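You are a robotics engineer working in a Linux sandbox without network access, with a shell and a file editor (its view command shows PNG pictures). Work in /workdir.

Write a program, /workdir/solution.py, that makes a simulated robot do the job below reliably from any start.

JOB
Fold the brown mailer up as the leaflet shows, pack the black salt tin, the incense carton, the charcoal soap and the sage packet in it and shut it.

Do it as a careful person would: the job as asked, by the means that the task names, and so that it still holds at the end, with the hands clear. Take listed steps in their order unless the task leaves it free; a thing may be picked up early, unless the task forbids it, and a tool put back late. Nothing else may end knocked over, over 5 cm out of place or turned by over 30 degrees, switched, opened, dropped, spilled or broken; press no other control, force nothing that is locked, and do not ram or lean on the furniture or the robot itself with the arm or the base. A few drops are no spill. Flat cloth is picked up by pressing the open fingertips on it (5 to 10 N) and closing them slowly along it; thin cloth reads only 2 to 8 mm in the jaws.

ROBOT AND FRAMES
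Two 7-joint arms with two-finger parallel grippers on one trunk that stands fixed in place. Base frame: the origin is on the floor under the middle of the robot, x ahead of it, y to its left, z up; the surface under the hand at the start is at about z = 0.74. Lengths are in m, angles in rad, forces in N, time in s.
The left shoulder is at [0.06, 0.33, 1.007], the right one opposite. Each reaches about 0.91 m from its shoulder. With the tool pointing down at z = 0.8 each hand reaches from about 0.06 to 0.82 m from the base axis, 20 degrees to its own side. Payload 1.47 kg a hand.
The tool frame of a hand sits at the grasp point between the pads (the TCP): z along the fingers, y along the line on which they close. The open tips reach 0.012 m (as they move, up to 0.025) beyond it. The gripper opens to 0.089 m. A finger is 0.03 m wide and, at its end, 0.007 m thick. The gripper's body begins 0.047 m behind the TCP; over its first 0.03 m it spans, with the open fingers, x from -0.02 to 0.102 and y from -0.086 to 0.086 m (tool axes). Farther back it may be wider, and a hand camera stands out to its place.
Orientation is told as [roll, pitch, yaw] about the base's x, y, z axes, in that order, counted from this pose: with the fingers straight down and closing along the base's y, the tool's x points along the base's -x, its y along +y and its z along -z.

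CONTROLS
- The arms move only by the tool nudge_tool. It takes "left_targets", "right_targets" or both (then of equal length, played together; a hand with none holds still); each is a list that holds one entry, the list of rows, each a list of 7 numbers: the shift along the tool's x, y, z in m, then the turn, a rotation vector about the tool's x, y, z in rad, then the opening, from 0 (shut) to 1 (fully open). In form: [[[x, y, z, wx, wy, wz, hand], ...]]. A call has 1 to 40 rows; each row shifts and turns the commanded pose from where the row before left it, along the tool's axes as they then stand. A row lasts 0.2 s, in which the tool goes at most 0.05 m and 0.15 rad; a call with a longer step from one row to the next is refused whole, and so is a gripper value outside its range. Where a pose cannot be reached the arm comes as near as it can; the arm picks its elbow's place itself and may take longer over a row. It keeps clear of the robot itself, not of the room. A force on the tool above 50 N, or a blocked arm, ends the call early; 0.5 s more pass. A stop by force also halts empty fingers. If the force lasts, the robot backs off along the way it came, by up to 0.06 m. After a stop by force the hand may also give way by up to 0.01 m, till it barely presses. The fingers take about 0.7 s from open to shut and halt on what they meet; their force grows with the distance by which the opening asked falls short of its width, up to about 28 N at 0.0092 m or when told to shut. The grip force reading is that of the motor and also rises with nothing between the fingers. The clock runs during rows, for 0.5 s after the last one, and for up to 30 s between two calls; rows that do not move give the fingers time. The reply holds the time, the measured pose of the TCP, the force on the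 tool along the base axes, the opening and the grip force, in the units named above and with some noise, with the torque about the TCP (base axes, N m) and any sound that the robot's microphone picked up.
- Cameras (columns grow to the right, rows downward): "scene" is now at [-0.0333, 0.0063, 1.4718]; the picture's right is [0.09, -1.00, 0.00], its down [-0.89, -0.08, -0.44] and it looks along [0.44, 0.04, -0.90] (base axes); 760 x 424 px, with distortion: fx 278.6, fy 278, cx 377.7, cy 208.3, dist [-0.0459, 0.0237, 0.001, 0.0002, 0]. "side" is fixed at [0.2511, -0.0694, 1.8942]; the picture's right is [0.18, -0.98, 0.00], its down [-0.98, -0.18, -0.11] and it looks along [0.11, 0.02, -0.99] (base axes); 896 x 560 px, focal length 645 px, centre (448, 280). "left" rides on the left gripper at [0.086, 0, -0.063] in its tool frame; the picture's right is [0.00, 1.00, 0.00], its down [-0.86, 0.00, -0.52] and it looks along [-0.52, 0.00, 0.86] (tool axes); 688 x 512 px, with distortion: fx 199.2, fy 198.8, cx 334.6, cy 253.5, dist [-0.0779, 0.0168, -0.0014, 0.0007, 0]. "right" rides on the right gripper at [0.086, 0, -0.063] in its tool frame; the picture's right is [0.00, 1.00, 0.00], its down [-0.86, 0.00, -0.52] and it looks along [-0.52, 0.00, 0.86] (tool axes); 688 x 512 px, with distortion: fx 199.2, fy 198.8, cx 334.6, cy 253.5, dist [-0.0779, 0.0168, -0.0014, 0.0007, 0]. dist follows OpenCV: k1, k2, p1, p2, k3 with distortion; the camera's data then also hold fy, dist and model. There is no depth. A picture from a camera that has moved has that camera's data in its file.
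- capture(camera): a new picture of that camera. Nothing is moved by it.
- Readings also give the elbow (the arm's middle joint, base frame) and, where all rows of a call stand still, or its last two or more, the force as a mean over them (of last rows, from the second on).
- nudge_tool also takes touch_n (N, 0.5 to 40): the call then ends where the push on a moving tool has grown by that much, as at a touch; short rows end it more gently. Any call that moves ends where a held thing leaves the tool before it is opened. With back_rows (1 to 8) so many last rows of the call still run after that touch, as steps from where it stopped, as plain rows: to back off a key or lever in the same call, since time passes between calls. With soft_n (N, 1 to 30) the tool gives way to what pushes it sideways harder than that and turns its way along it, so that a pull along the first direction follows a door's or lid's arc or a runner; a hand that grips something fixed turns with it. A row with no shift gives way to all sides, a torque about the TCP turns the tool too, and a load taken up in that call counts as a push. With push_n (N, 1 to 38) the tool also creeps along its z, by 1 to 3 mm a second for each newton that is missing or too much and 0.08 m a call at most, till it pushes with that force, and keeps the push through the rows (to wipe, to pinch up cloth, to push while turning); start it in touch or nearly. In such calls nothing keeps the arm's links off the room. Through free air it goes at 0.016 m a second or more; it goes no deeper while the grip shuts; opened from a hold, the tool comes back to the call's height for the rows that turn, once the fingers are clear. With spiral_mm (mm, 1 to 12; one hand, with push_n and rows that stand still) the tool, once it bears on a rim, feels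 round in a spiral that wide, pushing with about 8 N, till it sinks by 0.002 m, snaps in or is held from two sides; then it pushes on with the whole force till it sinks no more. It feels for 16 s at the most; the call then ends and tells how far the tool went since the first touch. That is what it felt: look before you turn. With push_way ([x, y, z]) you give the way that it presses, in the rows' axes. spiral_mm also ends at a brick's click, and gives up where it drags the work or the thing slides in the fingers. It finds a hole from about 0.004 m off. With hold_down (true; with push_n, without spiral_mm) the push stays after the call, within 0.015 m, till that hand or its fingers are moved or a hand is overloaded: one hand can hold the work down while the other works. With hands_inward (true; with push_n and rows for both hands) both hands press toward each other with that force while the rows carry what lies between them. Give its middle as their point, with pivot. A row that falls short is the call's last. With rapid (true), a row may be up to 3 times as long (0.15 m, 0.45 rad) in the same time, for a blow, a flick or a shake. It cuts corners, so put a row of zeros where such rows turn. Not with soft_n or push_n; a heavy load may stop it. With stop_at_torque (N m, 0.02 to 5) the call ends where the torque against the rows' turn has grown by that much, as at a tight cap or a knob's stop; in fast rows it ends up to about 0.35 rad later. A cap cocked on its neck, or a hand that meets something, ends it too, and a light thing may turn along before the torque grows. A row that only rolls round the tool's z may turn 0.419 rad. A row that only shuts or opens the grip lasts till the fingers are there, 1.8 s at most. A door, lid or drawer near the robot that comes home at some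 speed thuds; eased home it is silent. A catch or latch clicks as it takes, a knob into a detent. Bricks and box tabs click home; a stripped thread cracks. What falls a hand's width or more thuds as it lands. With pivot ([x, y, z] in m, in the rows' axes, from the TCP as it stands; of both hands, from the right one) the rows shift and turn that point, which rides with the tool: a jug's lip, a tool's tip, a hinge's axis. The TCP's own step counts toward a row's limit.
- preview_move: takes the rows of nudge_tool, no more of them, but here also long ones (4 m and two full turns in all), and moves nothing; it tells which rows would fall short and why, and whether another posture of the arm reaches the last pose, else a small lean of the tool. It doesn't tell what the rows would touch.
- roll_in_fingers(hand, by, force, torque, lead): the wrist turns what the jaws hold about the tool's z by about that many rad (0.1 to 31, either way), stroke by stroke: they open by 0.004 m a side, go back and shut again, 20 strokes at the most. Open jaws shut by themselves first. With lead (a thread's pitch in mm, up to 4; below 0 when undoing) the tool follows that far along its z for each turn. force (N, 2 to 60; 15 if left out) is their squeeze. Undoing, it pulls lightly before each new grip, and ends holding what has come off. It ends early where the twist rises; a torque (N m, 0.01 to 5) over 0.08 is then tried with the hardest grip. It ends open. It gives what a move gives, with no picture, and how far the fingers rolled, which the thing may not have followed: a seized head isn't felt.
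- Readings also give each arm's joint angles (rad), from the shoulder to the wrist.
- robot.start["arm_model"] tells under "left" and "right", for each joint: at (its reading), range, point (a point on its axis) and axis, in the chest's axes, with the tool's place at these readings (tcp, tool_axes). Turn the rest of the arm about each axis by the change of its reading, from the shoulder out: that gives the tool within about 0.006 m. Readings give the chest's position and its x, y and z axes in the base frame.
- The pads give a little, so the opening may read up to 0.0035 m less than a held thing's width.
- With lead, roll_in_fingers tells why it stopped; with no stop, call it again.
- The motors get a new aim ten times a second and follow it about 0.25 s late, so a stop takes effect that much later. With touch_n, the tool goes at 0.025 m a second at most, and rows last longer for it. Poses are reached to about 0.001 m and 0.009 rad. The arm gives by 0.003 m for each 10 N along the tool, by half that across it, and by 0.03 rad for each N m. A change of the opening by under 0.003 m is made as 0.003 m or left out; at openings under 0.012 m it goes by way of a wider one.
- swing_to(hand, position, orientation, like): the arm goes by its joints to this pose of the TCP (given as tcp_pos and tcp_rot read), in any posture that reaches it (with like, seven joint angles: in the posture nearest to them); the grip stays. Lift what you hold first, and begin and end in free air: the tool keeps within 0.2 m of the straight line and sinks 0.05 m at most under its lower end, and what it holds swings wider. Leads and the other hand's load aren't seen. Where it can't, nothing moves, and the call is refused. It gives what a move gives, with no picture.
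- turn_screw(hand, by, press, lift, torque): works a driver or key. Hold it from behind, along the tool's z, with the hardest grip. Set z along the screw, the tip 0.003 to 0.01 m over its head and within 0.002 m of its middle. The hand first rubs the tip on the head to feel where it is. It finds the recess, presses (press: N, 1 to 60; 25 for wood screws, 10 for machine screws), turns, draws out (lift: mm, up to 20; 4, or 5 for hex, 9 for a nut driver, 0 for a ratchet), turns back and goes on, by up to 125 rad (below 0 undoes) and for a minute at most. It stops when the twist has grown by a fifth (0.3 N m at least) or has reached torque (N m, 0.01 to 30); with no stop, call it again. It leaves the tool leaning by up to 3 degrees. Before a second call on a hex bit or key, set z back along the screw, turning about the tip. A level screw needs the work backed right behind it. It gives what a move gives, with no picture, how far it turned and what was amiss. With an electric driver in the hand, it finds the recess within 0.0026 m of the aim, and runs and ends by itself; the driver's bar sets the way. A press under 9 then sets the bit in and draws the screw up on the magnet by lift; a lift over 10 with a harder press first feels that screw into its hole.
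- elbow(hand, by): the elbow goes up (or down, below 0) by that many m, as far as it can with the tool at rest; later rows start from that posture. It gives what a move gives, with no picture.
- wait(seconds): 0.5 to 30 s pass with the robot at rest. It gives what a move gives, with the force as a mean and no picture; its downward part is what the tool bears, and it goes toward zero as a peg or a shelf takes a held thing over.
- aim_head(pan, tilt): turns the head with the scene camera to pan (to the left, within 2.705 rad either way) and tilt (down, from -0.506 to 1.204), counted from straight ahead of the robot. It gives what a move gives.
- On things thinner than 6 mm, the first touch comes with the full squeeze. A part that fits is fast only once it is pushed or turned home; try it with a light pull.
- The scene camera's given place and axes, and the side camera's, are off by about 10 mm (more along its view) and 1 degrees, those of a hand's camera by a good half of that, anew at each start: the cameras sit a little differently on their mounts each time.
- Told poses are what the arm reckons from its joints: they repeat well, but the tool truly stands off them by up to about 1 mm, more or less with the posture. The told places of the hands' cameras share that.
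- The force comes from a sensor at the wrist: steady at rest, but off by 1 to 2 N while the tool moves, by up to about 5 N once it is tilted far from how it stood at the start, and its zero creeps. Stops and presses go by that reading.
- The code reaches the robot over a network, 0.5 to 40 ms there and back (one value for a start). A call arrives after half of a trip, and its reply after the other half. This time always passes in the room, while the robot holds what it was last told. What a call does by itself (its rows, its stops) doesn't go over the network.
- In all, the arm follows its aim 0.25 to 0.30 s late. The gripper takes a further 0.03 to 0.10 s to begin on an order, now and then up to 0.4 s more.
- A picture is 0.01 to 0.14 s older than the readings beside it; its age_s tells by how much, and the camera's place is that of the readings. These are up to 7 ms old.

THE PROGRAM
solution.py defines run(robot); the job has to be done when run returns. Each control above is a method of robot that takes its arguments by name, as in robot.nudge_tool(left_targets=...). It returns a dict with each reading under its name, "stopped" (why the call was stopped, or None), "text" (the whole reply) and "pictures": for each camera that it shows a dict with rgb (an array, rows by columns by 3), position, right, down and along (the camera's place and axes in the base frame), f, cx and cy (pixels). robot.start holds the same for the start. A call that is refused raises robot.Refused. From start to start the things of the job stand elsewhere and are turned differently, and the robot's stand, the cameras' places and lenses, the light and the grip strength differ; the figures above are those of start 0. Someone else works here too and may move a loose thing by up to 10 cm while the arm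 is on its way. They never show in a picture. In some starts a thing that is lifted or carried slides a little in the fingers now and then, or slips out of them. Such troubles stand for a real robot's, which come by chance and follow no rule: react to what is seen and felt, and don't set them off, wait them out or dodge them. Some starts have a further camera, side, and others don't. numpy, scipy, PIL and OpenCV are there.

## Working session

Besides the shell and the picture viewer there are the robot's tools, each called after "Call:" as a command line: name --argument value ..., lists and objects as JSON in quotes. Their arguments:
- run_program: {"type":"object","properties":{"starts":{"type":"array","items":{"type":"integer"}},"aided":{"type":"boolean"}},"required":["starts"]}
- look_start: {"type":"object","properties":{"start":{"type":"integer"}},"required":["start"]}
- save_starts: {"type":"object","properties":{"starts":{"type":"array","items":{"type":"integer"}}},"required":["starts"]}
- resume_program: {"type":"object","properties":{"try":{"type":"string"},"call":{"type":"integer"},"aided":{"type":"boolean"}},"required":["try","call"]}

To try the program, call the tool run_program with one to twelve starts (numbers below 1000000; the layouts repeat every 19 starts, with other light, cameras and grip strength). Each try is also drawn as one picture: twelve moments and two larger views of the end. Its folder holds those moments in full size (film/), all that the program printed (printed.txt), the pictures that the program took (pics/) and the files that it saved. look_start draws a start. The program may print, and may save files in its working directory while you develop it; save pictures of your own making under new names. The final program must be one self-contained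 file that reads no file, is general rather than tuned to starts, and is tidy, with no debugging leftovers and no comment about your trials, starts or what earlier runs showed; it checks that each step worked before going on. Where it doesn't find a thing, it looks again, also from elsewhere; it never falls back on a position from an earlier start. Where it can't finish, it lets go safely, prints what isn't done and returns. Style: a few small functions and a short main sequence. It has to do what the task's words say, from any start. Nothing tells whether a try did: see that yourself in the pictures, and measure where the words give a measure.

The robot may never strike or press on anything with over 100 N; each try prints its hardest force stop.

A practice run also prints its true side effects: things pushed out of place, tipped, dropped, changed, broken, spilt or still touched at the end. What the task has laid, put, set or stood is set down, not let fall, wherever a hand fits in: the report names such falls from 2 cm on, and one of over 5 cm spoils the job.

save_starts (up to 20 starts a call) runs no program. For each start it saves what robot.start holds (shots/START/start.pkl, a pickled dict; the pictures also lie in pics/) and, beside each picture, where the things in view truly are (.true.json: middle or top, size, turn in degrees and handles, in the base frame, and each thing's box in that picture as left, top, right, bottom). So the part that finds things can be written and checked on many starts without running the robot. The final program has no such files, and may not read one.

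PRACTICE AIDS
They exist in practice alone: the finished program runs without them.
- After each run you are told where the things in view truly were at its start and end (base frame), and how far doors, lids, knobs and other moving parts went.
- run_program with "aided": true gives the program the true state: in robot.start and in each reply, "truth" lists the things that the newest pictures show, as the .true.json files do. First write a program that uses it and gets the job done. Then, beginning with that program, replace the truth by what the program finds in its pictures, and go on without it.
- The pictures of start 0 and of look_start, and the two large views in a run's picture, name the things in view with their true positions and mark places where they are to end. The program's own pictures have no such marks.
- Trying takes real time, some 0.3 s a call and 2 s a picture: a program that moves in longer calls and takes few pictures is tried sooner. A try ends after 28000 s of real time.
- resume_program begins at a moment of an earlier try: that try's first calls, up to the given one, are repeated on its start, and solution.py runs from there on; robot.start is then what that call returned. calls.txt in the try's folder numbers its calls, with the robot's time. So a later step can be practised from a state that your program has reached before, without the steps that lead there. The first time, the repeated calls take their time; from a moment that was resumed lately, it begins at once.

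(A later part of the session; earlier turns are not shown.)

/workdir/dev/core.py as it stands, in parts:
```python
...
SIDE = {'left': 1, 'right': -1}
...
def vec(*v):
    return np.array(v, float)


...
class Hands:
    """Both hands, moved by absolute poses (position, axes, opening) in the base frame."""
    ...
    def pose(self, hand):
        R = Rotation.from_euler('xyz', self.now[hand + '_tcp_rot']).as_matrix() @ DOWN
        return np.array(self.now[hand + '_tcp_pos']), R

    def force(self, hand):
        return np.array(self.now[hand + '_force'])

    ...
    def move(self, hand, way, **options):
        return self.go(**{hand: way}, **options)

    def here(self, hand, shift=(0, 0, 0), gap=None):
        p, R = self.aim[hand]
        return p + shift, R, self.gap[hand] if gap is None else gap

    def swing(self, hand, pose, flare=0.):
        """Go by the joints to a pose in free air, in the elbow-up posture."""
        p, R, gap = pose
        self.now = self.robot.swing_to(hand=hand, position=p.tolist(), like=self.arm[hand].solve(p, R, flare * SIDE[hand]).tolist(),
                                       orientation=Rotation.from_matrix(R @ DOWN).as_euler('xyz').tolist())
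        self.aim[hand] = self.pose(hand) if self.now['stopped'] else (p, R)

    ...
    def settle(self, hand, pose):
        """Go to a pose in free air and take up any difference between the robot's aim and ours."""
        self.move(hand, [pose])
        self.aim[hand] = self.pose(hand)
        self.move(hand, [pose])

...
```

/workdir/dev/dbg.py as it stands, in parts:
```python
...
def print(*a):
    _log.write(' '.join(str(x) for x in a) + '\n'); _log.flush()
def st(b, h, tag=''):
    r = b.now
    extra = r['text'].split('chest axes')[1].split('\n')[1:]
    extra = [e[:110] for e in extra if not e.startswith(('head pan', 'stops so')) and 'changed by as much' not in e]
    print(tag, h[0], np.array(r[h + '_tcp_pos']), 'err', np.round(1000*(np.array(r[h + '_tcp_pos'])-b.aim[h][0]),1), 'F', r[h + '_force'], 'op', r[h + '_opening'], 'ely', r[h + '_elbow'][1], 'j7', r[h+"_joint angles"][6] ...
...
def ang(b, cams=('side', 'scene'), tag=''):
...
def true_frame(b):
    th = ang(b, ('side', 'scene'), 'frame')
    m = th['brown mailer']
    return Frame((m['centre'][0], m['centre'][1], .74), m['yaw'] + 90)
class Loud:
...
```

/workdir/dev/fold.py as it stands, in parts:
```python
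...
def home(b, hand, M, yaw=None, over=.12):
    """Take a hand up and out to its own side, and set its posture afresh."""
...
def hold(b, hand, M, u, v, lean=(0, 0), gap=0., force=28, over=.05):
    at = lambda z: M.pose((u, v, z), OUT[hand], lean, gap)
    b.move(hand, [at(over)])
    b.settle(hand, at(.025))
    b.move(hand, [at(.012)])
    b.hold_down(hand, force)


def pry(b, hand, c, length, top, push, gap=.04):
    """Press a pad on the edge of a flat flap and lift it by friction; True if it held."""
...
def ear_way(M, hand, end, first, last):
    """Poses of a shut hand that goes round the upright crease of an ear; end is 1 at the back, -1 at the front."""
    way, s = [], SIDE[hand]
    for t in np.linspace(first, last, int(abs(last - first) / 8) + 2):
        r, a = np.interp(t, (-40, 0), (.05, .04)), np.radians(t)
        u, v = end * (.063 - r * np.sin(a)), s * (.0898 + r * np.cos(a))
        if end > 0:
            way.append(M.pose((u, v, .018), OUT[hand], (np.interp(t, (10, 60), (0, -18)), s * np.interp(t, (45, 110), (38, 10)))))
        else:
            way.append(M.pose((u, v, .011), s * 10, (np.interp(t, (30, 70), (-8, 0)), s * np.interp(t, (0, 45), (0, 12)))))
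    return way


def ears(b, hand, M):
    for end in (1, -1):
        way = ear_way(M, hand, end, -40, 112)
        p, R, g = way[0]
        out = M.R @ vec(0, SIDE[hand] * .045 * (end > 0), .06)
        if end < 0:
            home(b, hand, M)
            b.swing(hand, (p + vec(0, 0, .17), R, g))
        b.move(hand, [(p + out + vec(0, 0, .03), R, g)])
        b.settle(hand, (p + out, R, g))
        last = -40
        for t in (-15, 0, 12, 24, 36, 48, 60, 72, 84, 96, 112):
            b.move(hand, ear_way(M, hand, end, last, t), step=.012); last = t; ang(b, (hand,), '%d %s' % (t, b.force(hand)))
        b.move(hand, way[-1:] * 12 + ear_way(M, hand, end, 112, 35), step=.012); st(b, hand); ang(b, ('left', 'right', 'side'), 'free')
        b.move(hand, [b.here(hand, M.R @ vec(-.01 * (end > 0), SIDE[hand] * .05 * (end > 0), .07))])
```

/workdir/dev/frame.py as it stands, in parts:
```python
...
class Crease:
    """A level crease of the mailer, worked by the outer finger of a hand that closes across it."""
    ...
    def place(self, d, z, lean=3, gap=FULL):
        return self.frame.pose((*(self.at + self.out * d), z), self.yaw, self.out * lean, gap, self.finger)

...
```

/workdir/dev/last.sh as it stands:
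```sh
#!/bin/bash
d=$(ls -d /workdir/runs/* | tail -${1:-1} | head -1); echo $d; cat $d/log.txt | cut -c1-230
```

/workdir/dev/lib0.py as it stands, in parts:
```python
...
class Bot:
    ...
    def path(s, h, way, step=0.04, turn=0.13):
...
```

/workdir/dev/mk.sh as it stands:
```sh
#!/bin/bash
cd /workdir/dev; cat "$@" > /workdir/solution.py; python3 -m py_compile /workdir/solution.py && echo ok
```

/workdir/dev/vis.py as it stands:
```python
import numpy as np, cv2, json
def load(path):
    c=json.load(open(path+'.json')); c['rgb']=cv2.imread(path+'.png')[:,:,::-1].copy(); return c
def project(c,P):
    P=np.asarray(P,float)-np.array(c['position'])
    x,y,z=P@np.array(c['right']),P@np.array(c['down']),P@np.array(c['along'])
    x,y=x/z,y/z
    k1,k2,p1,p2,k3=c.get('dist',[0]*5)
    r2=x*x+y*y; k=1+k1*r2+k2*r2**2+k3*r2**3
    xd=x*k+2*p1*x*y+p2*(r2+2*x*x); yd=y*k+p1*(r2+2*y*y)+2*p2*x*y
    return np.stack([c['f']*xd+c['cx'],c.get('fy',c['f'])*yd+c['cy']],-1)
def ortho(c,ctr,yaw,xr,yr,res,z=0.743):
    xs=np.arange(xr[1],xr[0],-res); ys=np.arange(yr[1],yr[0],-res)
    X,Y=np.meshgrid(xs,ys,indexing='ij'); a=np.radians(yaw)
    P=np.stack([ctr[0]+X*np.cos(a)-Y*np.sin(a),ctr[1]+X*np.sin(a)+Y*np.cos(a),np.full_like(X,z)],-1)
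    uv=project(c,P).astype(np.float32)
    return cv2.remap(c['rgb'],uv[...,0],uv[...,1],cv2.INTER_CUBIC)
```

```bash
cd /workdir; python3 - <<'E'
s=open('dev/fold.py').read()
s=s.replace("(np.interp(t, (10, 60), (0, -18)), s *","(np.interp(t, (20, 58), (7, -18)), s *")
i=s.index('def ears(')
s=s[:i]+'''def ears(b, hand, M):
    for end, last in ((1, 112), (-1, 106)):
        way = ear_way(M, hand, end, -40, last)
        p, R, g = way[0]
        out = M.R @ vec(0, SIDE[hand] * .045 * (end > 0), .06)
        if end < 0:
            home(b, hand, M)
            b.swing(hand, (p + vec(0, 0, .17), R, g))
        b.move(hand, [(p + out + vec(0, 0, .03), R, g)])
        b.settle(hand, (p + out, R, g))
        b.move(hand, way + way[-1:] * 12 + ear_way(M, hand, end, last, 35), step=.012); st(b, hand); ang(b, ('left', 'right', 'side'), 'free')
        b.move(hand, [b.here(hand, M.R @ vec(-.01 * (end > 0), SIDE[hand] * .05 * (end > 0), .07))])


def side_up(b, hand, M):
    s = SIDE[hand]
    b.swing(hand, M.pose((-.02, s * .26, .17), 180, (0, 0), .04))
    pry(b, hand, Crease(M, (-.012, s * .1564), (0, s), 180), .0693, 40, 5.5); st(b, hand)
    c = Crease(M, (-.02, s * .0932), (0, s), 180)
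    b.move(hand, [c.place(.15, .02, 12, .06)]); b.settle(hand, c.place(.145, .005, 12, .06))
    for d, z in ((.125, .005), (.115, .02), (.1, .04), (.08, .06), (.055, .08), (.03, .092), (.005, .098), (-.015, .098), (-.03, .092)):
        b.move(hand, [c.place(d, z, 12, .06)] * 3, step=.008); ang(b, (hand, 'side'), '%s %s %s' % (d, z, b.force(hand)))
    b.move(hand, [c.place(d, z, 12, .06) for d, z in ((.005, .098), (.05, .085), (.11, .06), (.12, .14))], step=.01); ang(b, (hand, 'side'), 'free')
'''
open('dev/fold.py','w').write(s)
E
cat > dev/e13.py <<'E'
def run(robot):
    b = Hands(Loud(robot)); M = true_frame(b)
    ears(b, 'left', M)
    home(b, 'left', M)
    home(b, 'right', M)
    M = true_frame(b)
    hold(b, 'left', M, 0, .19, (0, 8), .05, over=.04); M = true_frame(b)
    ears(b, 'right', M)
    home(b, 'right', M)
    home(b, 'left', M)
    print('calls', b.robot.n)
    M = true_frame(b)
    hold(b, 'right', M, -.003, -.06, over=.1); M = true_frame(b)
    print('calls', b.robot.n)
    side_up(b, 'left', M)
    print('calls', b.robot.n)
E
dev/mk.sh core.py dbg.py frame.py fold.py e13.py
```

```text
ok
```

Call:
resume_program --try "025_start0" --call 115 --aided true

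```text
start 0: the program ran to its end; ended at 313 s after 133 calls; force stops 2, the hardest at 50 N; side effects: order box is still touched; picture: runs/029_start0/film.png
truly, at the start (base frame, m): brown mailer middle [0.389, -0.002, 0.741], turned -90.0 degrees; black salt tin middle [0.355, 0.302, 0.749], turned -117.0 degrees; brown mailer inside top [0.393, -0.002, 0.743], turned -90.0 degrees; incense carton middle [0.323, 0.426, 0.749], turned -26.0 degrees; charcoal soap middle [0.357, -0.302, 0.749], turned -95.0 degrees; sage packet middle [0.313, -0.397, 0.749], turned 138.0 degrees; leaflet middle [0.595, -0.393, 0.873], turned -77.0 degrees; brown mailer right lid wing middle [0.563, -0.107, 0.741], turned to 0.0 degrees (shut 90.0, open 0.0); brown mailer right back ear middle [0.475, -0.117, 0.741], turned to 0.0 degrees (shut 90.0, open 0.0); brown mailer right inner wall middle [0.389, -0.196, 0.741], turned to 0.0 degrees (shut 90.0, open 0.0); brown mailer right wall top middle [0.389, -0.162, 0.741], turned to 0.0 degrees (shut 90.0, open 0.0); brown mailer left inner wall middle [0.389, 0.192, 0.741], turned to 0.0 degrees (shut 90.0, open 0.0); brown mailer left wall top middle [0.389, 0.158, 0.741], turned to 0.0 degrees (shut 90.0, open 0.0); brown mailer left outer wall middle [0.389, 0.123, 0.741], turned to -0.0 degrees (shut 90.0, open 0.0); brown mailer right outer wall middle [0.389, -0.127, 0.741], turned to -0.0 degrees (shut 90.0, open 0.0); brown mailer left back ear middle [0.475, 0.113, 0.741], turned to 0.0 degrees (shut 90.0, open 0.0)
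truly, at the end (base frame, m): brown mailer middle [0.379, 0.017, 0.741], turned -91.0 degrees; black salt tin middle [0.346, 0.274, 0.75], turned -123.0 degrees; brown mailer inside top [0.383, 0.017, 0.743], turned -91.0 degrees; incense carton middle [0.323, 0.426, 0.749], turned -26.0 degrees; charcoal soap middle [0.357, -0.302, 0.749], turned -95.0 degrees; sage packet middle [0.313, -0.397, 0.749], turned 138.0 degrees; brown mailer front wall middle [0.315, 0.018, 0.772], turned to 75.8 degrees (shut 90.0, open 0.0); brown mailer back wall middle [0.443, 0.016, 0.772], turned to 75.4 degrees (shut 90.0, open 0.0); brown mailer right outer wall middle [0.377, -0.108, 0.742], turned to 0.0 degrees (shut 90.0, open 0.0); brown mailer right front ear middle [0.313, -0.097, 0.771], turned to -1.1 degrees (shut 90.0, open 0.0); brown mailer right back ear middle [0.431, -0.096, 0.773], turned to 24.5 degrees (shut 90.0, open 0.0); brown mailer left front ear middle [0.34, 0.114, 0.777], turned to 75.4 degrees (shut 90.0, open 0.0); brown mailer left back ear middle [0.421, 0.112, 0.777], turned to 76.0 degrees (shut 90.0, open 0.0); brown mailer lid middle [0.46, 0.016, 0.857], turned to 5.7 degrees (shut 90.0, open 0.0); brown mailer right wall top middle [0.376, -0.143, 0.742], turned to -0.2 degrees (shut 90.0, open 0.0); brown mailer right lid wing middle [0.444, -0.084, 0.859], turned to 37.4 degrees (shut 90.0, open 0.0)
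truly, parts that move: brown mailer right lid wing turns from 90 (shut) to 0 (open) degrees: 0 at the start, 0 to 71.3 on the way, 37.4 at the end; brown mailer right back ear turns from 90 (shut) to 0 (open) degrees: 0 at the start, -1.3 to 49.1 on the way, 24.5 at the end; brown mailer right inner wall turns from 90 (shut) to 0 (open) degrees: 0 at the start, 0 to 0.2 on the way, 0.2 at the end; brown mailer right wall top turns from 90 (shut) to 0 (open) degrees: 0 at the start, -0.2 to 0 on the way, -0.2 at the end; brown mailer left inner wall turns from 90 (shut) to 0 (open) degrees: 0 at the start, 0 to 0.1 on the way, -0 at the end; brown mailer left wall top turns from 90 (shut) to 0 (open) degrees: 0 at the start, 0 to 0.3 on the way, -0 at the end; brown mailer left outer wall turns from 90 (shut) to 0 (open) degrees: -0 at the start, -0 to 0.5 on the way, 0 at the end; brown mailer right outer wall turns from 90 (shut) to 0 (open) degrees: -0 at the start, -0.3 to -0 on the way, 0 at the end
```

```bash
cd /workdir; dev/last.sh
```

```text
/workdir/runs/029_start0
frame M [0.387, -0.004, 0.742] -90.0 0 bw=77.3 fw=79.5 rbe=-1.3 rfe=-1.1
 l [0.4256 0.1336 0.7778] err [-0.3  0.   0.6] F [0.4, 0.0, 0.0] op 0.0 ely 0.2831 j7 0.634
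free M [0.387, -0.004, 0.742] -90.0 0 bw=71.4 fw=79.6 lbe=76.3 rbe=-1.3 rfe=-1.1
 l [0.3435 0.1225 0.7745] err [-0.5 -0.  -0.4] F [0.2, 0.1, 0.6] op 0.0 ely 0.302 j7 -2.627
free M [0.388, -0.004, 0.742] -90.0 0 bw=71.4 fw=76.1 lbe=76.3 lfe=76.1 rbe=-1.3 rfe=-1.1
  SHORT right [ 0.3826 -0.1948  0.8476] [ -4.5  -1.  -12.4] [0.279, -0.23, 0.065, 2.679, 0.241, 0.658, 1.74] None
frame M [0.388, -0.004, 0.741] -90.0 0 bw=71.4 fw=76.1 lbe=76.3 lfe=76.1 rbe=-1.3 rfe=-1.1
frame M [0.388, -0.004, 0.742] -90.0 0 bw=71.3 fw=75.9 lbe=76.3 lfe=76.1 l=5.9
  #45 nudge: stopped in row 1 (right hand): the force on the tool passed its limit at 50 N (the readings are from after the stop); the commanded pose is now the measured one
 r [ 0.425  -0.142   0.7772] err [-1.9 -0.4  0. ] F [-0.4, 0.1, -0.6] op 0.0 ely -0.307 j7 0.663
free M [0.375, 0.053, 0.742] -94.0 0 bw=77.9 fw=76.1 lbe=76.1 lfe=75.5 llw=-0.5 lwt=0.3 rbe=24.6
 r [ 0.3453 -0.1308  0.7746] err [ 0.3 -0.3 -0.3] F [-0.3, -0.1, -0.4] op 0.0 ely -0.3051 j7 -2.697
free M [0.375, 0.053, 0.742] -94.0 0 bw=77.9 fw=75.5 lbe=76.1 lfe=75.5 lwt=0.3 rbe=24.6 rfe=-1.1
calls 71
frame M [0.375, 0.053, 0.742] -94.0 0 bw=77.9 fw=75.5 lbe=76.1 lfe=75.5 llw=-0.5 lwt=0.3 l=6.1 rlw=37.6 tf=11.2
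frame M [0.375, 0.053, 0.741] -94.0 0 bw=77.5 fw=75.8 lfe=75.5 l=6.1 rbe=24.6 rfe=-1.1 rlw=37.6
calls 83
  #86 nudge: stopped in row 1 (left hand): the force on the tool passed its limit at 50 N (the readings are from after the stop); the commanded pose is now the measured one
load [0.5 2.1 4.9] [0.0696 0.0114]
load [0.6 2.5 5.2] [0.0672 0.0112]
load [0.1 1.2 4.7] [0.0648 0.0104]
load [0.5 1.7 4.9] [0.062  0.0116]
load [-0.2  2.3  5.3] [0.059  0.0108]
load [0.4 0.9 4.6] [0.0565 0.0115]
load [0.6 1.5 4.8] [0.0534 0.0112]
load [1. 2. 5.] [0.051  0.0109]
t 6.7 N -0.6 F [ 0.4 -0.9  2.3] M [0.379, 0.017, 0.741] -91.0 0 bw=75.4 fw=75.8 lfe=75.4 l=5.7 rbe=24.5 rfe=-1.1
free M [0.379, 0.017, 0.741] -91.0 0 bw=75.4 fw=75.8 lbe=76 lfe=75.4 l=5.7 rbe=24.5 rfe=-1.1
 l [0.3776 0.2732 0.78  ] err [-0.8 -0.4  0.2] F [-0.1, -0.7, 2.5] op 0.0412 ely 0.326 j7 -0.152
0.125 0.005 [0.  1.4 3.6] M [0.379, 0.017, 0.741] -91.0 0 bw=75.4 fw=75.8 lfe=75.4 l=5.7 rbe=24.5 rfe=-1.1
0.115 0.02 [-0.4 -0.6  2. ] M [0.379, 0.017, 0.741] -91.0 0 bw=75.4 fw=75.8 lfe=75.4 l=5.7 rbe=24.5 rfe=-1.1
0.1 0.04 [0.  0.1 0.8] M [0.379, 0.017, 0.741] -91.0 0 bw=75.4 fw=75.8 lbe=76 lfe=75.4 rbe=24.5 rfe=-1.1
0.08 0.06 [0.  0.3 0.4] M [0.379, 0.017, 0.741] -91.0 0 bw=75.4 fw=75.8 lbe=76 lfe=75.4 rbe=24.5 rfe=-1.1
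0.055 0.08 [ 0.   0.3 -0.1] M [0.379, 0.017, 0.741] -91.0 0 bw=75.4 fw=75.8 lbe=76 lfe=75.4 rbe=24.5 rfe=-1.1
0.03 0.092 [0.  0.3 0.5] M [0.379, 0.017, 0.741] -91.0 0 bw=75.4 fw=75.8 lbe=76 lfe=75.4 llw=-0.5 rbe=24.5 rfe=-1.1
0.005 0.098 [0.6 0.2 0.3] M [0.379, 0.017, 0.741] -91.0 0 bw=75.4 fw=75.8 lbe=76 lfe=75.4 llw=-0.5 l=5.7 rbe=24.5 rfe=-1.1
-0.015 0.098 [0.3 0.1 0.2] M [0.379, 0.017, 0.741] -91.0 0 bw=75.4 fw=75.8 lbe=76 lfe=75.4 llw=-0.5 l=5.7 rbe=24.5 rfe=-1.1
-0.03 0.092 [0.9 2.  1.1] M [0.379, 0.017, 0.741] -91.0 0 bw=75.4 fw=75.8 lbe=76 lfe=75.4 llw=-0.5 l=5.7 rbe=24.5 rfe=-1.1
free M [0.379, 0.017, 0.741] -91.0 0 bw=75.4 fw=75.8 lbe=76 lfe=75.4 l=5.7 rbe=24.5 rfe=-1.1 rlw=37.4
calls 133
```

```bash
cd /workdir; cat > /tmp/o.py <<'E'
import sys; sys.path.insert(0,'/workdir/dev')
from vis import *
import glob
ims=[]
for k in range(19):
    for cam in ('side',):
        f='/workdir/shots/%d/pics/000_%s'%(k,cam)
        try: t=json.load(open(f+'.true.json'))
        except: continue
        m=[x for x in t['things'] if x['name']=='brown mailer']
        print(k,cam,len(t['things']),m[0]['centre'] if m else None, m[0]['yaw'] if m else None, json.load(open(f+'.json'))['position'])
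E
python3 /tmp/o.py; ls runs/0{01,02,03,04,05}*/pics | head -40
```

```text
0 side 16 [0.389, -0.002, 0.741] -90.0 [0.2511, -0.0694, 1.8942]
1 side 16 [0.419, -0.018, 0.741] -98.0 [0.1044, -0.5545, 1.6327]
2 side 16 [0.323, -0.059, 0.741] -67.0 [0.581, -0.2392, 1.7899]
3 side 16 [0.382, -0.084, 0.741] -64.0 [0.4817, 0.3884, 1.6339]
4 side 16 [0.477, -0.071, 0.741] -116.0 [0.7174, 0.3552, 1.6252]
5 side 16 [0.346, 0.075, 0.741] -97.0 [0.0401, -0.4676, 1.6593]
6 side 16 [0.342, -0.034, 0.741] -105.0 [-0.1177, -0.2432, 2.1677]
7 side 16 [0.43, 0.035, 0.741] -96.0 [-0.0871, 0.0722, 2.108]
8 side 16 [0.32, -0.033, 0.741] -76.0 [0.5609, -0.4502, 2.115]
9 side 16 [0.398, 0.009, 0.741] -92.0 [0.5432, -0.2639, 2.188]
10 side 16 [0.411, -0.191, 0.741] 27.0 [0.0318, -0.5494, 2.1525]
11 side 16 [0.463, -0.044, 0.741] -111.0 [0.0344, -0.3252, 2.0595]
12 side 16 [0.409, -0.048, 0.741] -106.0 [0.0282, -0.5727, 1.6778]
13 side 16 [0.391, 0.102, 0.741] -104.0 [0.6068, -0.1341, 1.861]
14 side 16 [0.483, 0.144, 0.741] -168.0 [0.1989, 0.0122, 1.8691]
15 side 16 [0.456, 0.096, 0.741] -114.0 [0.4975, -0.1407, 1.8294]
16 side 16 [0.579, 0.186, 0.741] -160.0 [0.2462, 0.0372, 1.9036]
17 side 16 [0.406, 0.063, 0.741] -88.0 [0.5281, -0.0764, 1.8663]
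18 side 16 [0.451, -0.02, 0.741] 9.0 [-0.0242, -0.4387, 1.7083]
runs/002_start0/pics:
000_left.json
000_left.png
000_right.json
000_right.png
000_scene.json
000_scene.png
000_side.json
000_side.png
002_left.json
002_left.png
003_right.json
003_right.png
004_scene.json
004_scene.png
006_left.json
006_left.png
008_left.json
008_left.png
010_left.json
010_left.png
013_left.json
013_left.png
016_left.json
016_left.png
018_left.json
018_left.png
021_left.json
021_left.png

runs/003_start0/pics:
000_left.json
000_left.png
000_right.json
000_right.png
000_scene.json
000_scene.png
000_side.json
000_side.png
013_side.jsonls: cannot access 'runs/001*/pics': No such file or directory
```

View /workdir/runs/029_start0/film.png

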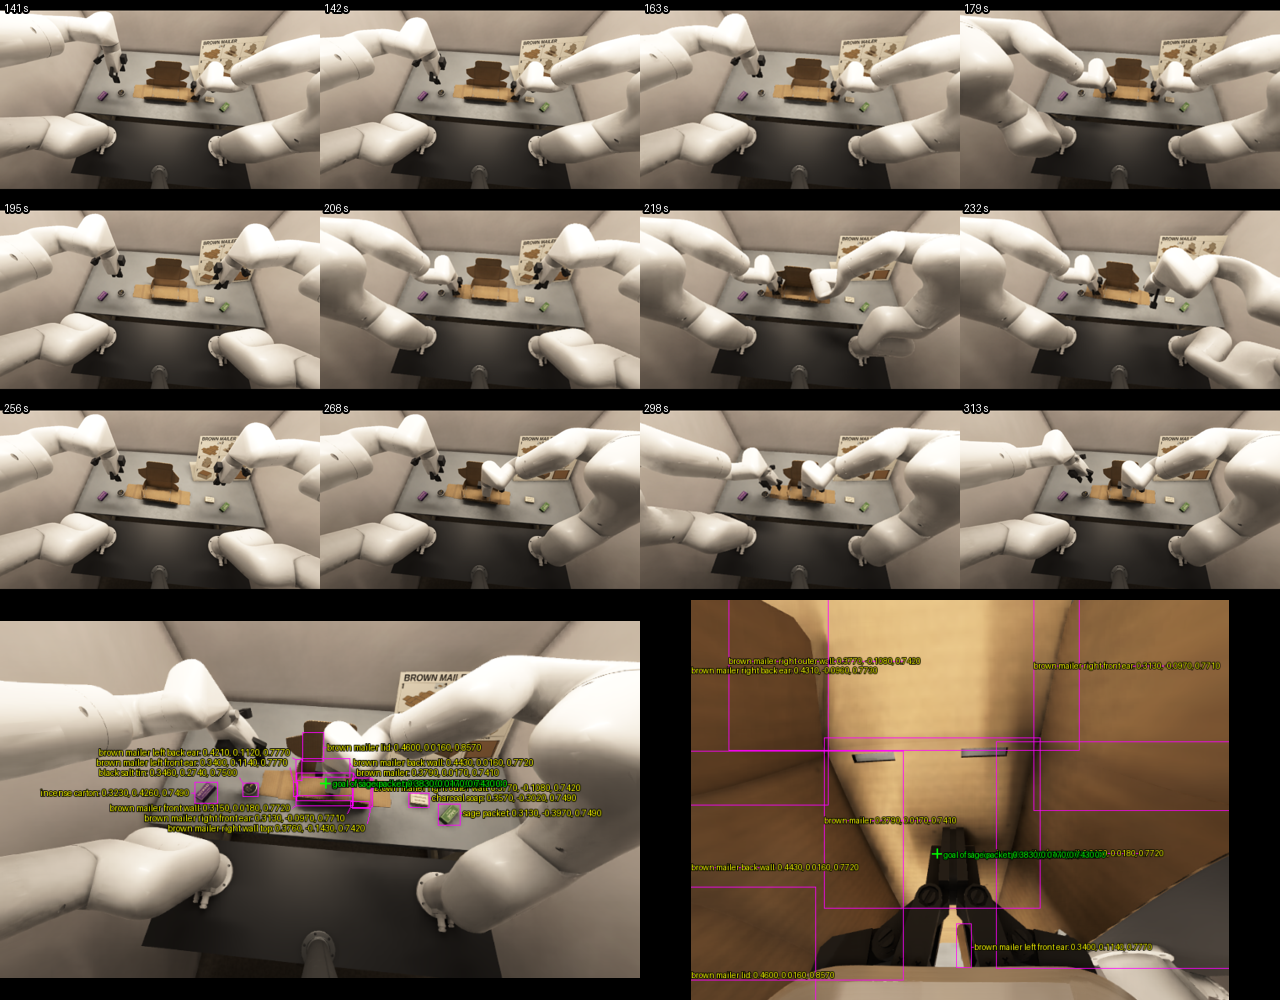

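```bash
cd /workdir; python3 - <<'E'
import json
for l in open('runs/029_start0/joints.txt'):
    d=json.loads(l)
    if 38<=d['n']<=47 or d['n']<8: print(d['n'],d['time'],d['left_tcp_pos'],d['left_force'],d['right_tcp_pos'],d['right_force'],d['right_joint angles' if d['n']>8 else 'left_joint angles'])
E
ls runs/029_start0/film
```

```text
3 143.8 [0.485, 0.1847, 0.8671] [0.2, -0.4, 0.5] [0.387, -0.1938, 0.7661] [-3.7, -1.4, 27.9] [0.337, 0.171, -0.297, 2.225, 0.846, 1.061, 1.066]
4 144.8 [0.485, 0.1848, 0.8373] [0.2, 0.0, 0.3] [0.387, -0.1938, 0.7661] [-3.4, -2.0, 27.3] [0.328, 0.237, -0.283, 2.234, 0.901, 1.021, 0.995]
5 145.7 [0.4847, 0.1838, 0.8364] [0.2, 0.0, 0.2] [0.3871, -0.1938, 0.7661] [-3.4, -1.8, 27.2] [0.33, 0.239, -0.281, 2.236, 0.902, 1.018, 0.995]
6 154.3 [0.405, 0.0753, 0.7807] [-0.4, 0.7, 0.4] [0.3871, -0.1938, 0.7661] [-3.4, -1.9, 27.1] [1.318, 0.199, -0.511, 2.641, 0.726, -0.023, 1.676]
7 157.2 [0.4256, 0.1336, 0.7778] [0.4, 0.0, 0.0] [0.3871, -0.1937, 0.7661] [-3.5, -1.8, 27.1] [0.602, 0.199, -0.312, 2.515, 1.393, 0.684, 0.634]
38 201.4 [0.3877, 0.1893, 0.7674] [0.0, 0.6, 1.7] [0.3569, -0.2638, 0.9626] [-0.2, 0.1, -0.5] [0.232, -0.579, -0.009, 2.578, -0.009, 1.138, 1.798]
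39 202.9 [0.3884, 0.1892, 0.7665] [-4.0, 1.2, 14.5] [0.3567, -0.2638, 0.9626] [-0.1, 0.1, -0.7] [0.232, -0.579, -0.009, 2.578, -0.009, 1.138, 1.798]
40 204.5 [0.3877, 0.189, 0.766] [-4.4, -0.9, 28.6] [0.3565, -0.2639, 0.9627] [0.1, -0.1, -0.7] [0.232, -0.579, -0.009, 2.578, -0.009, 1.138, 1.798]
41 206.1 [0.387, 0.1889, 0.7657] [-3.0, 0.0, 27.3] [0.3565, -0.2639, 0.9627] [0.0, -0.1, -0.5] [0.232, -0.579, -0.009, 2.578, -0.009, 1.138, 1.798]
44 207.9 [0.3869, 0.1889, 0.7656] [-3.2, 0.2, 28.2] [0.4866, -0.1926, 0.8679] [-0.2, 0.6, -0.5] [0.305, 0.168, -0.283, 2.225, 0.834, 1.063, 1.052]
45 208.8 [0.3872, 0.1893, 0.7672] [-0.6, 0.9, 4.6] [0.4864, -0.1914, 0.8476] [-0.1, 0.0, -0.8] [0.302, 0.209, -0.272, 2.236, 0.873, 1.03, 1.009]
46 209.6 [0.3874, 0.1893, 0.7672] [-0.2, 1.4, 5.0] [0.4848, -0.1927, 0.8364] [-1.9, -0.4, 1.5] [0.295, 0.236, -0.269, 2.238, 0.892, 1.025, 0.981]
47 218.7 [0.3872, 0.1898, 0.767] [-0.1, 2.8, 4.9] [0.404, -0.0856, 0.7811] [-0.5, -3.0, 0.1] [-0.019, 0.419, 0.922, 2.367, 1.871, -0.45, 0.382]
00_141s.png
01_142s.png
02_163s.png
03_179s.png
04_195s.png
05_206s.png
06_219s.png
07_232s.png
08_256s.png
09_268s.png
10_298s.png
11_313s.png
```

View /workdir/runs/029_start0/film/06_219s.png

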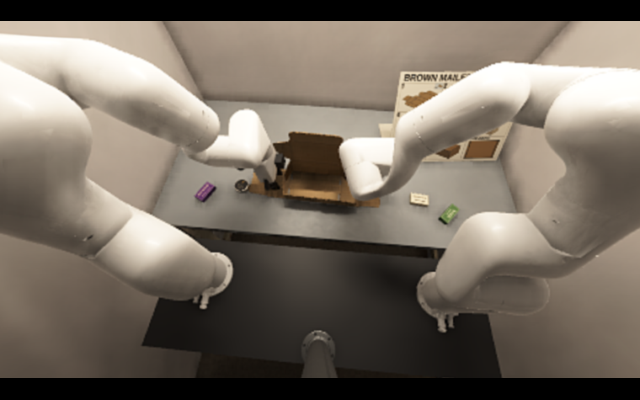

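```bash
cd /workdir; cat > /tmp/o.py <<'E'
import sys; sys.path.insert(0,'/workdir/dev')
from vis import *
out=[]
for f,crop in (('/workdir/runs/029_start0/pics/'+[x for x in sorted(__import__('os').listdir('/workdir/runs/029_start0/pics')) if 'side.png' in x][3][:-4],(480,60,896,330)),('/workdir/runs/029_start0/pics/'+[x for x in sorted(__import__('os').listdir('/workdir/runs/029_start0/pics')) if 'scene.png' in x][2][:-4],(400,20,677,200))):
    c=load(f); im=c['rgb'].copy(); k=832/(crop[2]-crop[0])
    im=cv2.resize(im[crop[1]:crop[3],crop[0]:crop[2]],None,fx=k,fy=k,interpolation=cv2.INTER_CUBIC)
    a=np.radians(-77); ax=np.array([np.cos(a),np.sin(a),0]); ay=np.array([-np.sin(a),np.cos(a),0])
    P=[np.array([.595,-.393,.74])+i*.21*ax+j*.0965*ay for i,j in ((-1,-1),(1,-1),(1,1),(-1,1))]
    print(np.round(P,3))
    for dz in (0,.265):
        uv=((project(c,np.array(P)+[0,0,dz])-crop[:2])*k).astype(np.int32); cv2.polylines(im,[uv],True,(255,0,0),1)
    out.append(im[:540])
cv2.imwrite('/tmp/a.png',np.vstack(out)[:,:,::-1])
E
python3 /tmp/o.py
```

```text
[[ 0.454 -0.21   0.74 ]
 [ 0.548 -0.619  0.74 ]
 [ 0.736 -0.576  0.74 ]
 [ 0.642 -0.167  0.74 ]]
[[ 0.454 -0.21   0.74 ]
 [ 0.548 -0.619  0.74 ]
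 [ 0.736 -0.576  0.74 ]
 [ 0.642 -0.167  0.74 ]]
```

View /tmp/a.png

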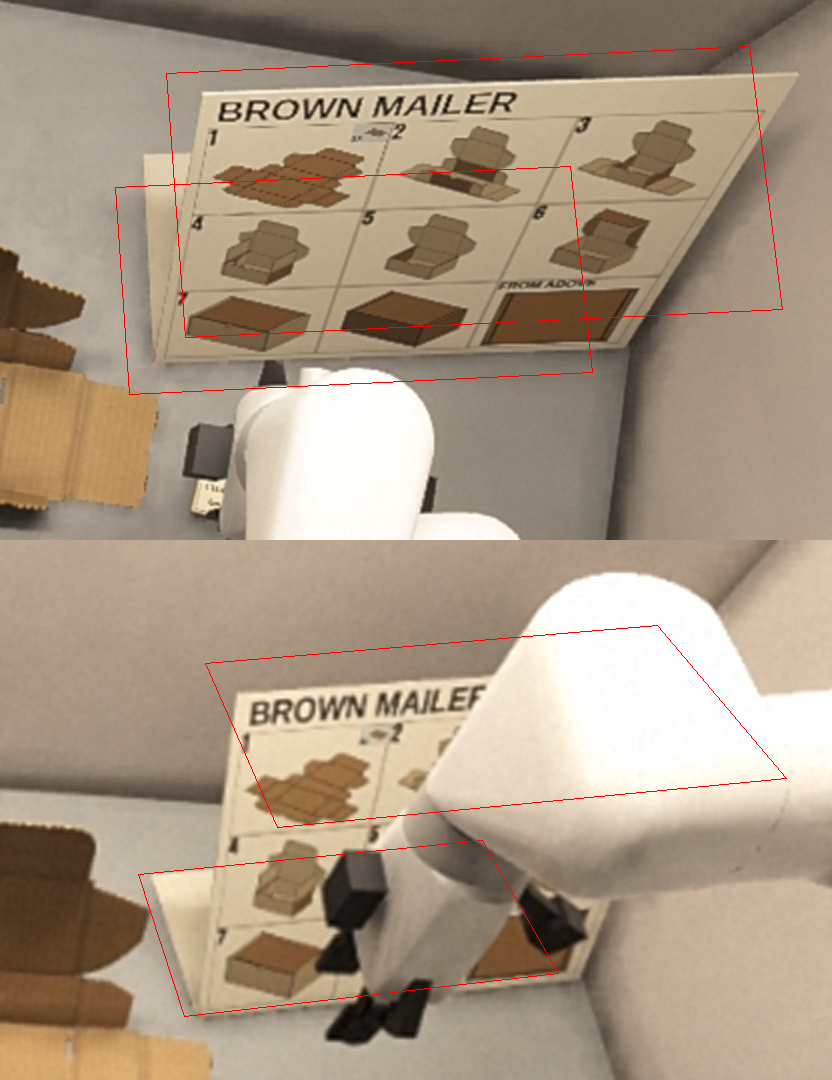

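```bash
cd /workdir; cat > /tmp/o.py <<'E'
import sys; sys.path.insert(0,'/workdir/dev')
from vis import *
import glob
for f in sorted(glob.glob('/workdir/runs/002_start0/pics/*.json')):
    c=json.load(open(f)); print(f[-16:],c['position'],c['along'])
c=load('/workdir/runs/002_start0/pics/000_side')
for k in (1,):
    c=load('/workdir/shots/%d/pics/000_side'%k)
t=json.load(open('/workdir/shots/3/pics/000_side.true.json'))
ims=[]
for k in (1,3,5,12):
    c=load('/workdir/shots/%d/pics/000_side'%k); t=json.load(open('/workdir/shots/%d/pics/000_side.true.json'%k))
    m=[x for x in t['things'] if x['name']=='brown mailer'][0]
    ims.append(ortho(c,m['centre'],m['yaw']+90,(-.15,.32),(-.27,.27),.001))
cv2.imwrite('/tmp/a.png',np.vstack([np.hstack(ims[:2]),np.hstack(ims[2:])])[:,:,::-1])
for k in range(19):
    t=json.load(open('/workdir/shots/%d/pics/000_side.true.json'%k))
    L=[x for x in t['things'] if x['name']=='leaflet']
    m=[x for x in t['things'] if x['name']=='brown mailer'][0]
    its={x['name'].split()[-1]:x['centre'][:2] for x in t['things'] if x['name'].split()[-1] in ('tin','carton','soap','packet')}
    if L:
        L=L[0]; a=np.radians(L['yaw']); ax=np.array([np.cos(a),np.sin(a)]); ay=np.array([-np.sin(a),np.cos(a)])
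        P=[np.round(np.array(L['centre'][:2])+i*.21*ax+j*.0965*ay,3).tolist() for i,j in ((-1,-1),(-1,1))]
        print(k,'M',m['centre'][:2],m['yaw']+90,'leaf',L['yaw'],P,its)
E
python3 /tmp/o.py
```

```text
cs/000_left.json [0.3391, 0.1825, 1.101] [0.5159, 0.0, -0.8566]
s/000_right.json [0.4667, -0.2324, 1.0416] [0.5169, -0.0004, -0.856]
s/000_scene.json [-0.0333, 0.0063, 1.4718] [0.4411, 0.041, -0.8965]
cs/000_side.json [0.2511, -0.0694, 1.8942] [0.1123, 0.0204, -0.9935]
cs/002_left.json [0.3342, 0.0505, 0.994] [0.5131, 0.0008, -0.8583]
s/003_right.json [0.394, -0.3813, 0.9533] [0.9715, 0.0025, -0.2371]
s/004_scene.json [-0.0334, 0.0062, 1.4718] [0.4411, 0.0408, -0.8965]
cs/006_left.json [0.3591, -0.0001, 0.9601] [0.0014, -0.0007, -1.0]
cs/008_left.json [0.2982, 0.1505, 0.8998] [0.001, -0.002, -1.0]
cs/010_left.json [0.4593, 0.0002, 0.9589] [0.0005, 0.0018, -1.0]
cs/013_left.json [0.2384, 0.0003, 0.9296] [0.0034, -0.0002, -1.0]
cs/016_left.json [0.2722, 0.1181, 0.9184] [0.3285, -0.615, -0.7167]
cs/018_left.json [0.2722, 0.1174, 0.9196] [0.3289, -0.614, -0.7175]
cs/021_left.json [0.2722, 0.1175, 0.9196] [0.329, -0.6139, -0.7176]
0 M [0.389, -0.002] 0.0 leaf -77.0 [[0.454, -0.21], [0.642, -0.167]] {'tin': [0.355, 0.302], 'carton': [0.323, 0.426], 'soap': [0.357, -0.302], 'packet': [0.313, -0.397]}
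1 M [0.419, -0.018] -8.0 leaf -91.0 [[0.623, -0.209], [0.816, -0.213]] {'tin': [0.571, 0.159], 'carton': [0.728, 0.147], 'soap': [0.416, -0.448], 'packet': [0.523, -0.347]}
5 M [0.346, 0.075] -7.0 leaf -90.0 [[0.548, -0.108], [0.742, -0.108]] {'tin': [0.404, 0.368], 'carton': [0.592, 0.34], 'soap': [0.36, -0.281], 'packet': [0.402, -0.181]}
8 M [0.32, -0.033] 14.0 leaf -92.0 [[0.496, -0.214], [0.689, -0.22]] {'tin': [0.261, 0.266], 'carton': [0.522, 0.197], 'soap': [0.298, -0.421], 'packet': [0.414, -0.455]}
9 M [0.398, 0.009] -2.0 leaf -91.0 [[0.532, -0.18], [0.725, -0.184]] {'tin': [0.326, 0.359], 'carton': [0.258, 0.19], 'soap': [0.264, -0.26], 'packet': [0.381, -0.389]}
```

View /tmp/a.png

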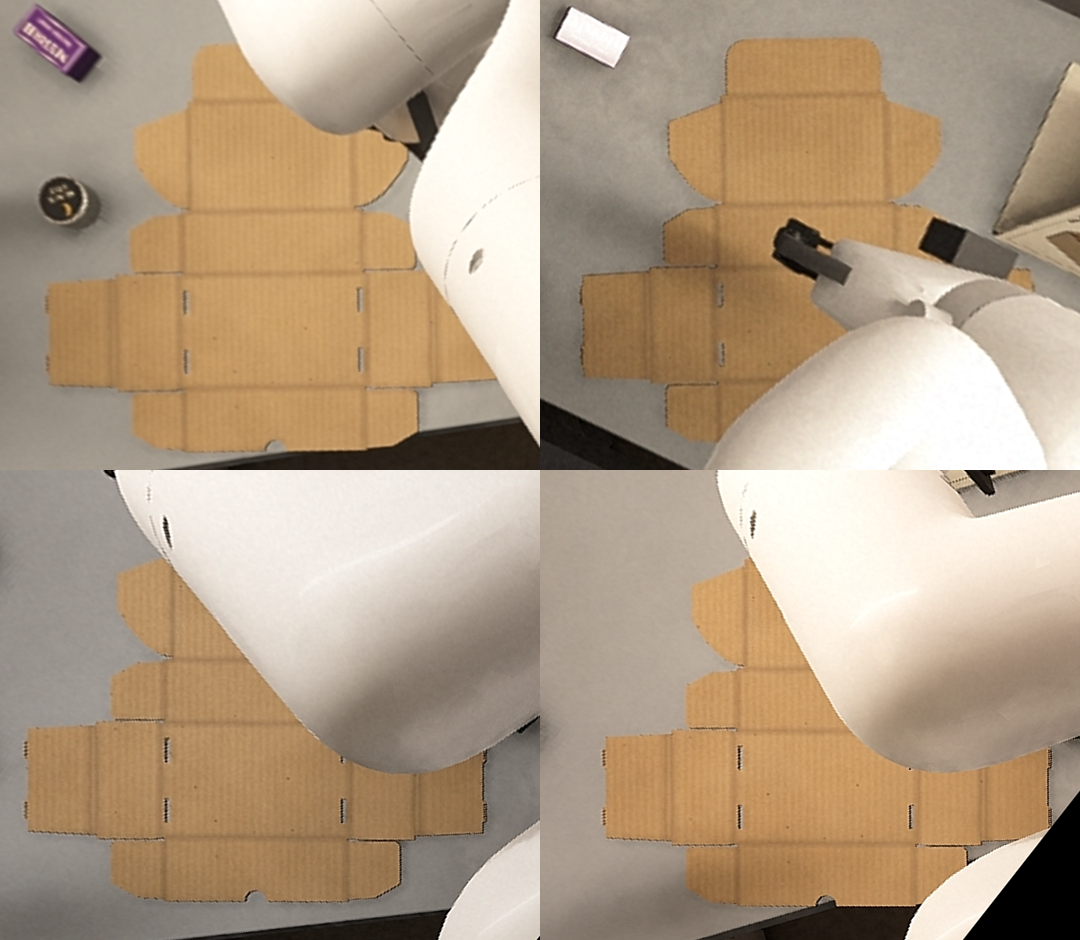

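```bash
cd /workdir; cat > dev/box.py <<'E'
import numpy as np
# flat outlines (u, v), left half; name: (parent, hinge point, axis, polygon)
def mir(P): return [(u,-v) for u,v in P[::-1]]
def sym(P): return P+mir(P)
PANELS={
 'base':(None,None,None,sym([(-.0563,.0932),(.0563,.0932)])),
 'fw':('base',(-.0563,0),(0,1),sym([(-.1195,.009),(-.1195,.0898),(-.0563,.0898)])+[]),
 'bw':('base',(.0563,0),(0,-1),sym([(.0563,.0898),(.1195,.0898)])),
 'l':('bw',(.1195,0),(0,-1),sym([(.1195,.082),(.229,.082)])),
 'tf':('l',(.229,0),(0,-1),sym([(.229,.077),(.272,.077),(.281,.073),(.285,.064)])),
}
for n,s in (('l',1),('r',-1)):
    f=(lambda P:P) if s>0 else mir
    PANELS[n+'ow']=('base',(0,s*.0932),(s,0),f([(-.058,.0932),(-.058,.1564),(.058,.1564),(.058,.0932)]))
    PANELS[n+'wt']=(n+'ow',(0,s*.1564),(s,0),f([(-.054,.1564),(-.054,.1631),(.054,.1631),(.054,.1564)]))
    PANELS[n+'iw']=(n+'wt',(0,s*.1631),(s,0),f([(-.054,.1631),(-.0505,.225),(.0505,.225),(.054,.1631)]))
    PANELS[n+'fe']=('fw',(0,s*.0898),(s,0),f([(-.116,.0898),(-.116,.122),(-.101,.1423),(-.06,.1423),(-.06,.0898)]))
    PANELS[n+'be']=('bw',(0,s*.0898),(s,0),f([(.06,.0898),(.06,.1423),(.101,.1423),(.116,.122),(.116,.0898)]))
    PANELS[n+'lw']=('l',(0,s*.082),(s,0),f([(.124,.082),(.126,.098),(.137,.116),(.155,.13),(.178,.137),(.205,.137),(.224,.092),(.224,.082)]))
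E
cat > /tmp/o.py <<'E'
import sys; sys.path.insert(0,'/workdir/dev')
from vis import *
from box import *
c=load('/workdir/runs/002_start0/pics/010_left'); res=.0005
ctr=(.389+float(sys.argv[1]),-.002+float(sys.argv[2])); xr=(-.13,.30); yr=(-.24,.24)
im=ortho(c,ctr,float(sys.argv[3]),xr,yr,res)
for n,(p,h,a,P) in PANELS.items():
    P=np.array(P); q=np.stack([(yr[1]-P[:,1])/res,(xr[1]-P[:,0])/res],1)
    for x,y in q: cv2.circle(im,(int(round(x)),int(round(y))),2,(0,0,255),-1)
cv2.imwrite('/tmp/a.png',im[:,:,::-1])
E
python3 /tmp/o.py 0 0 0
```

```text
(no output)
```

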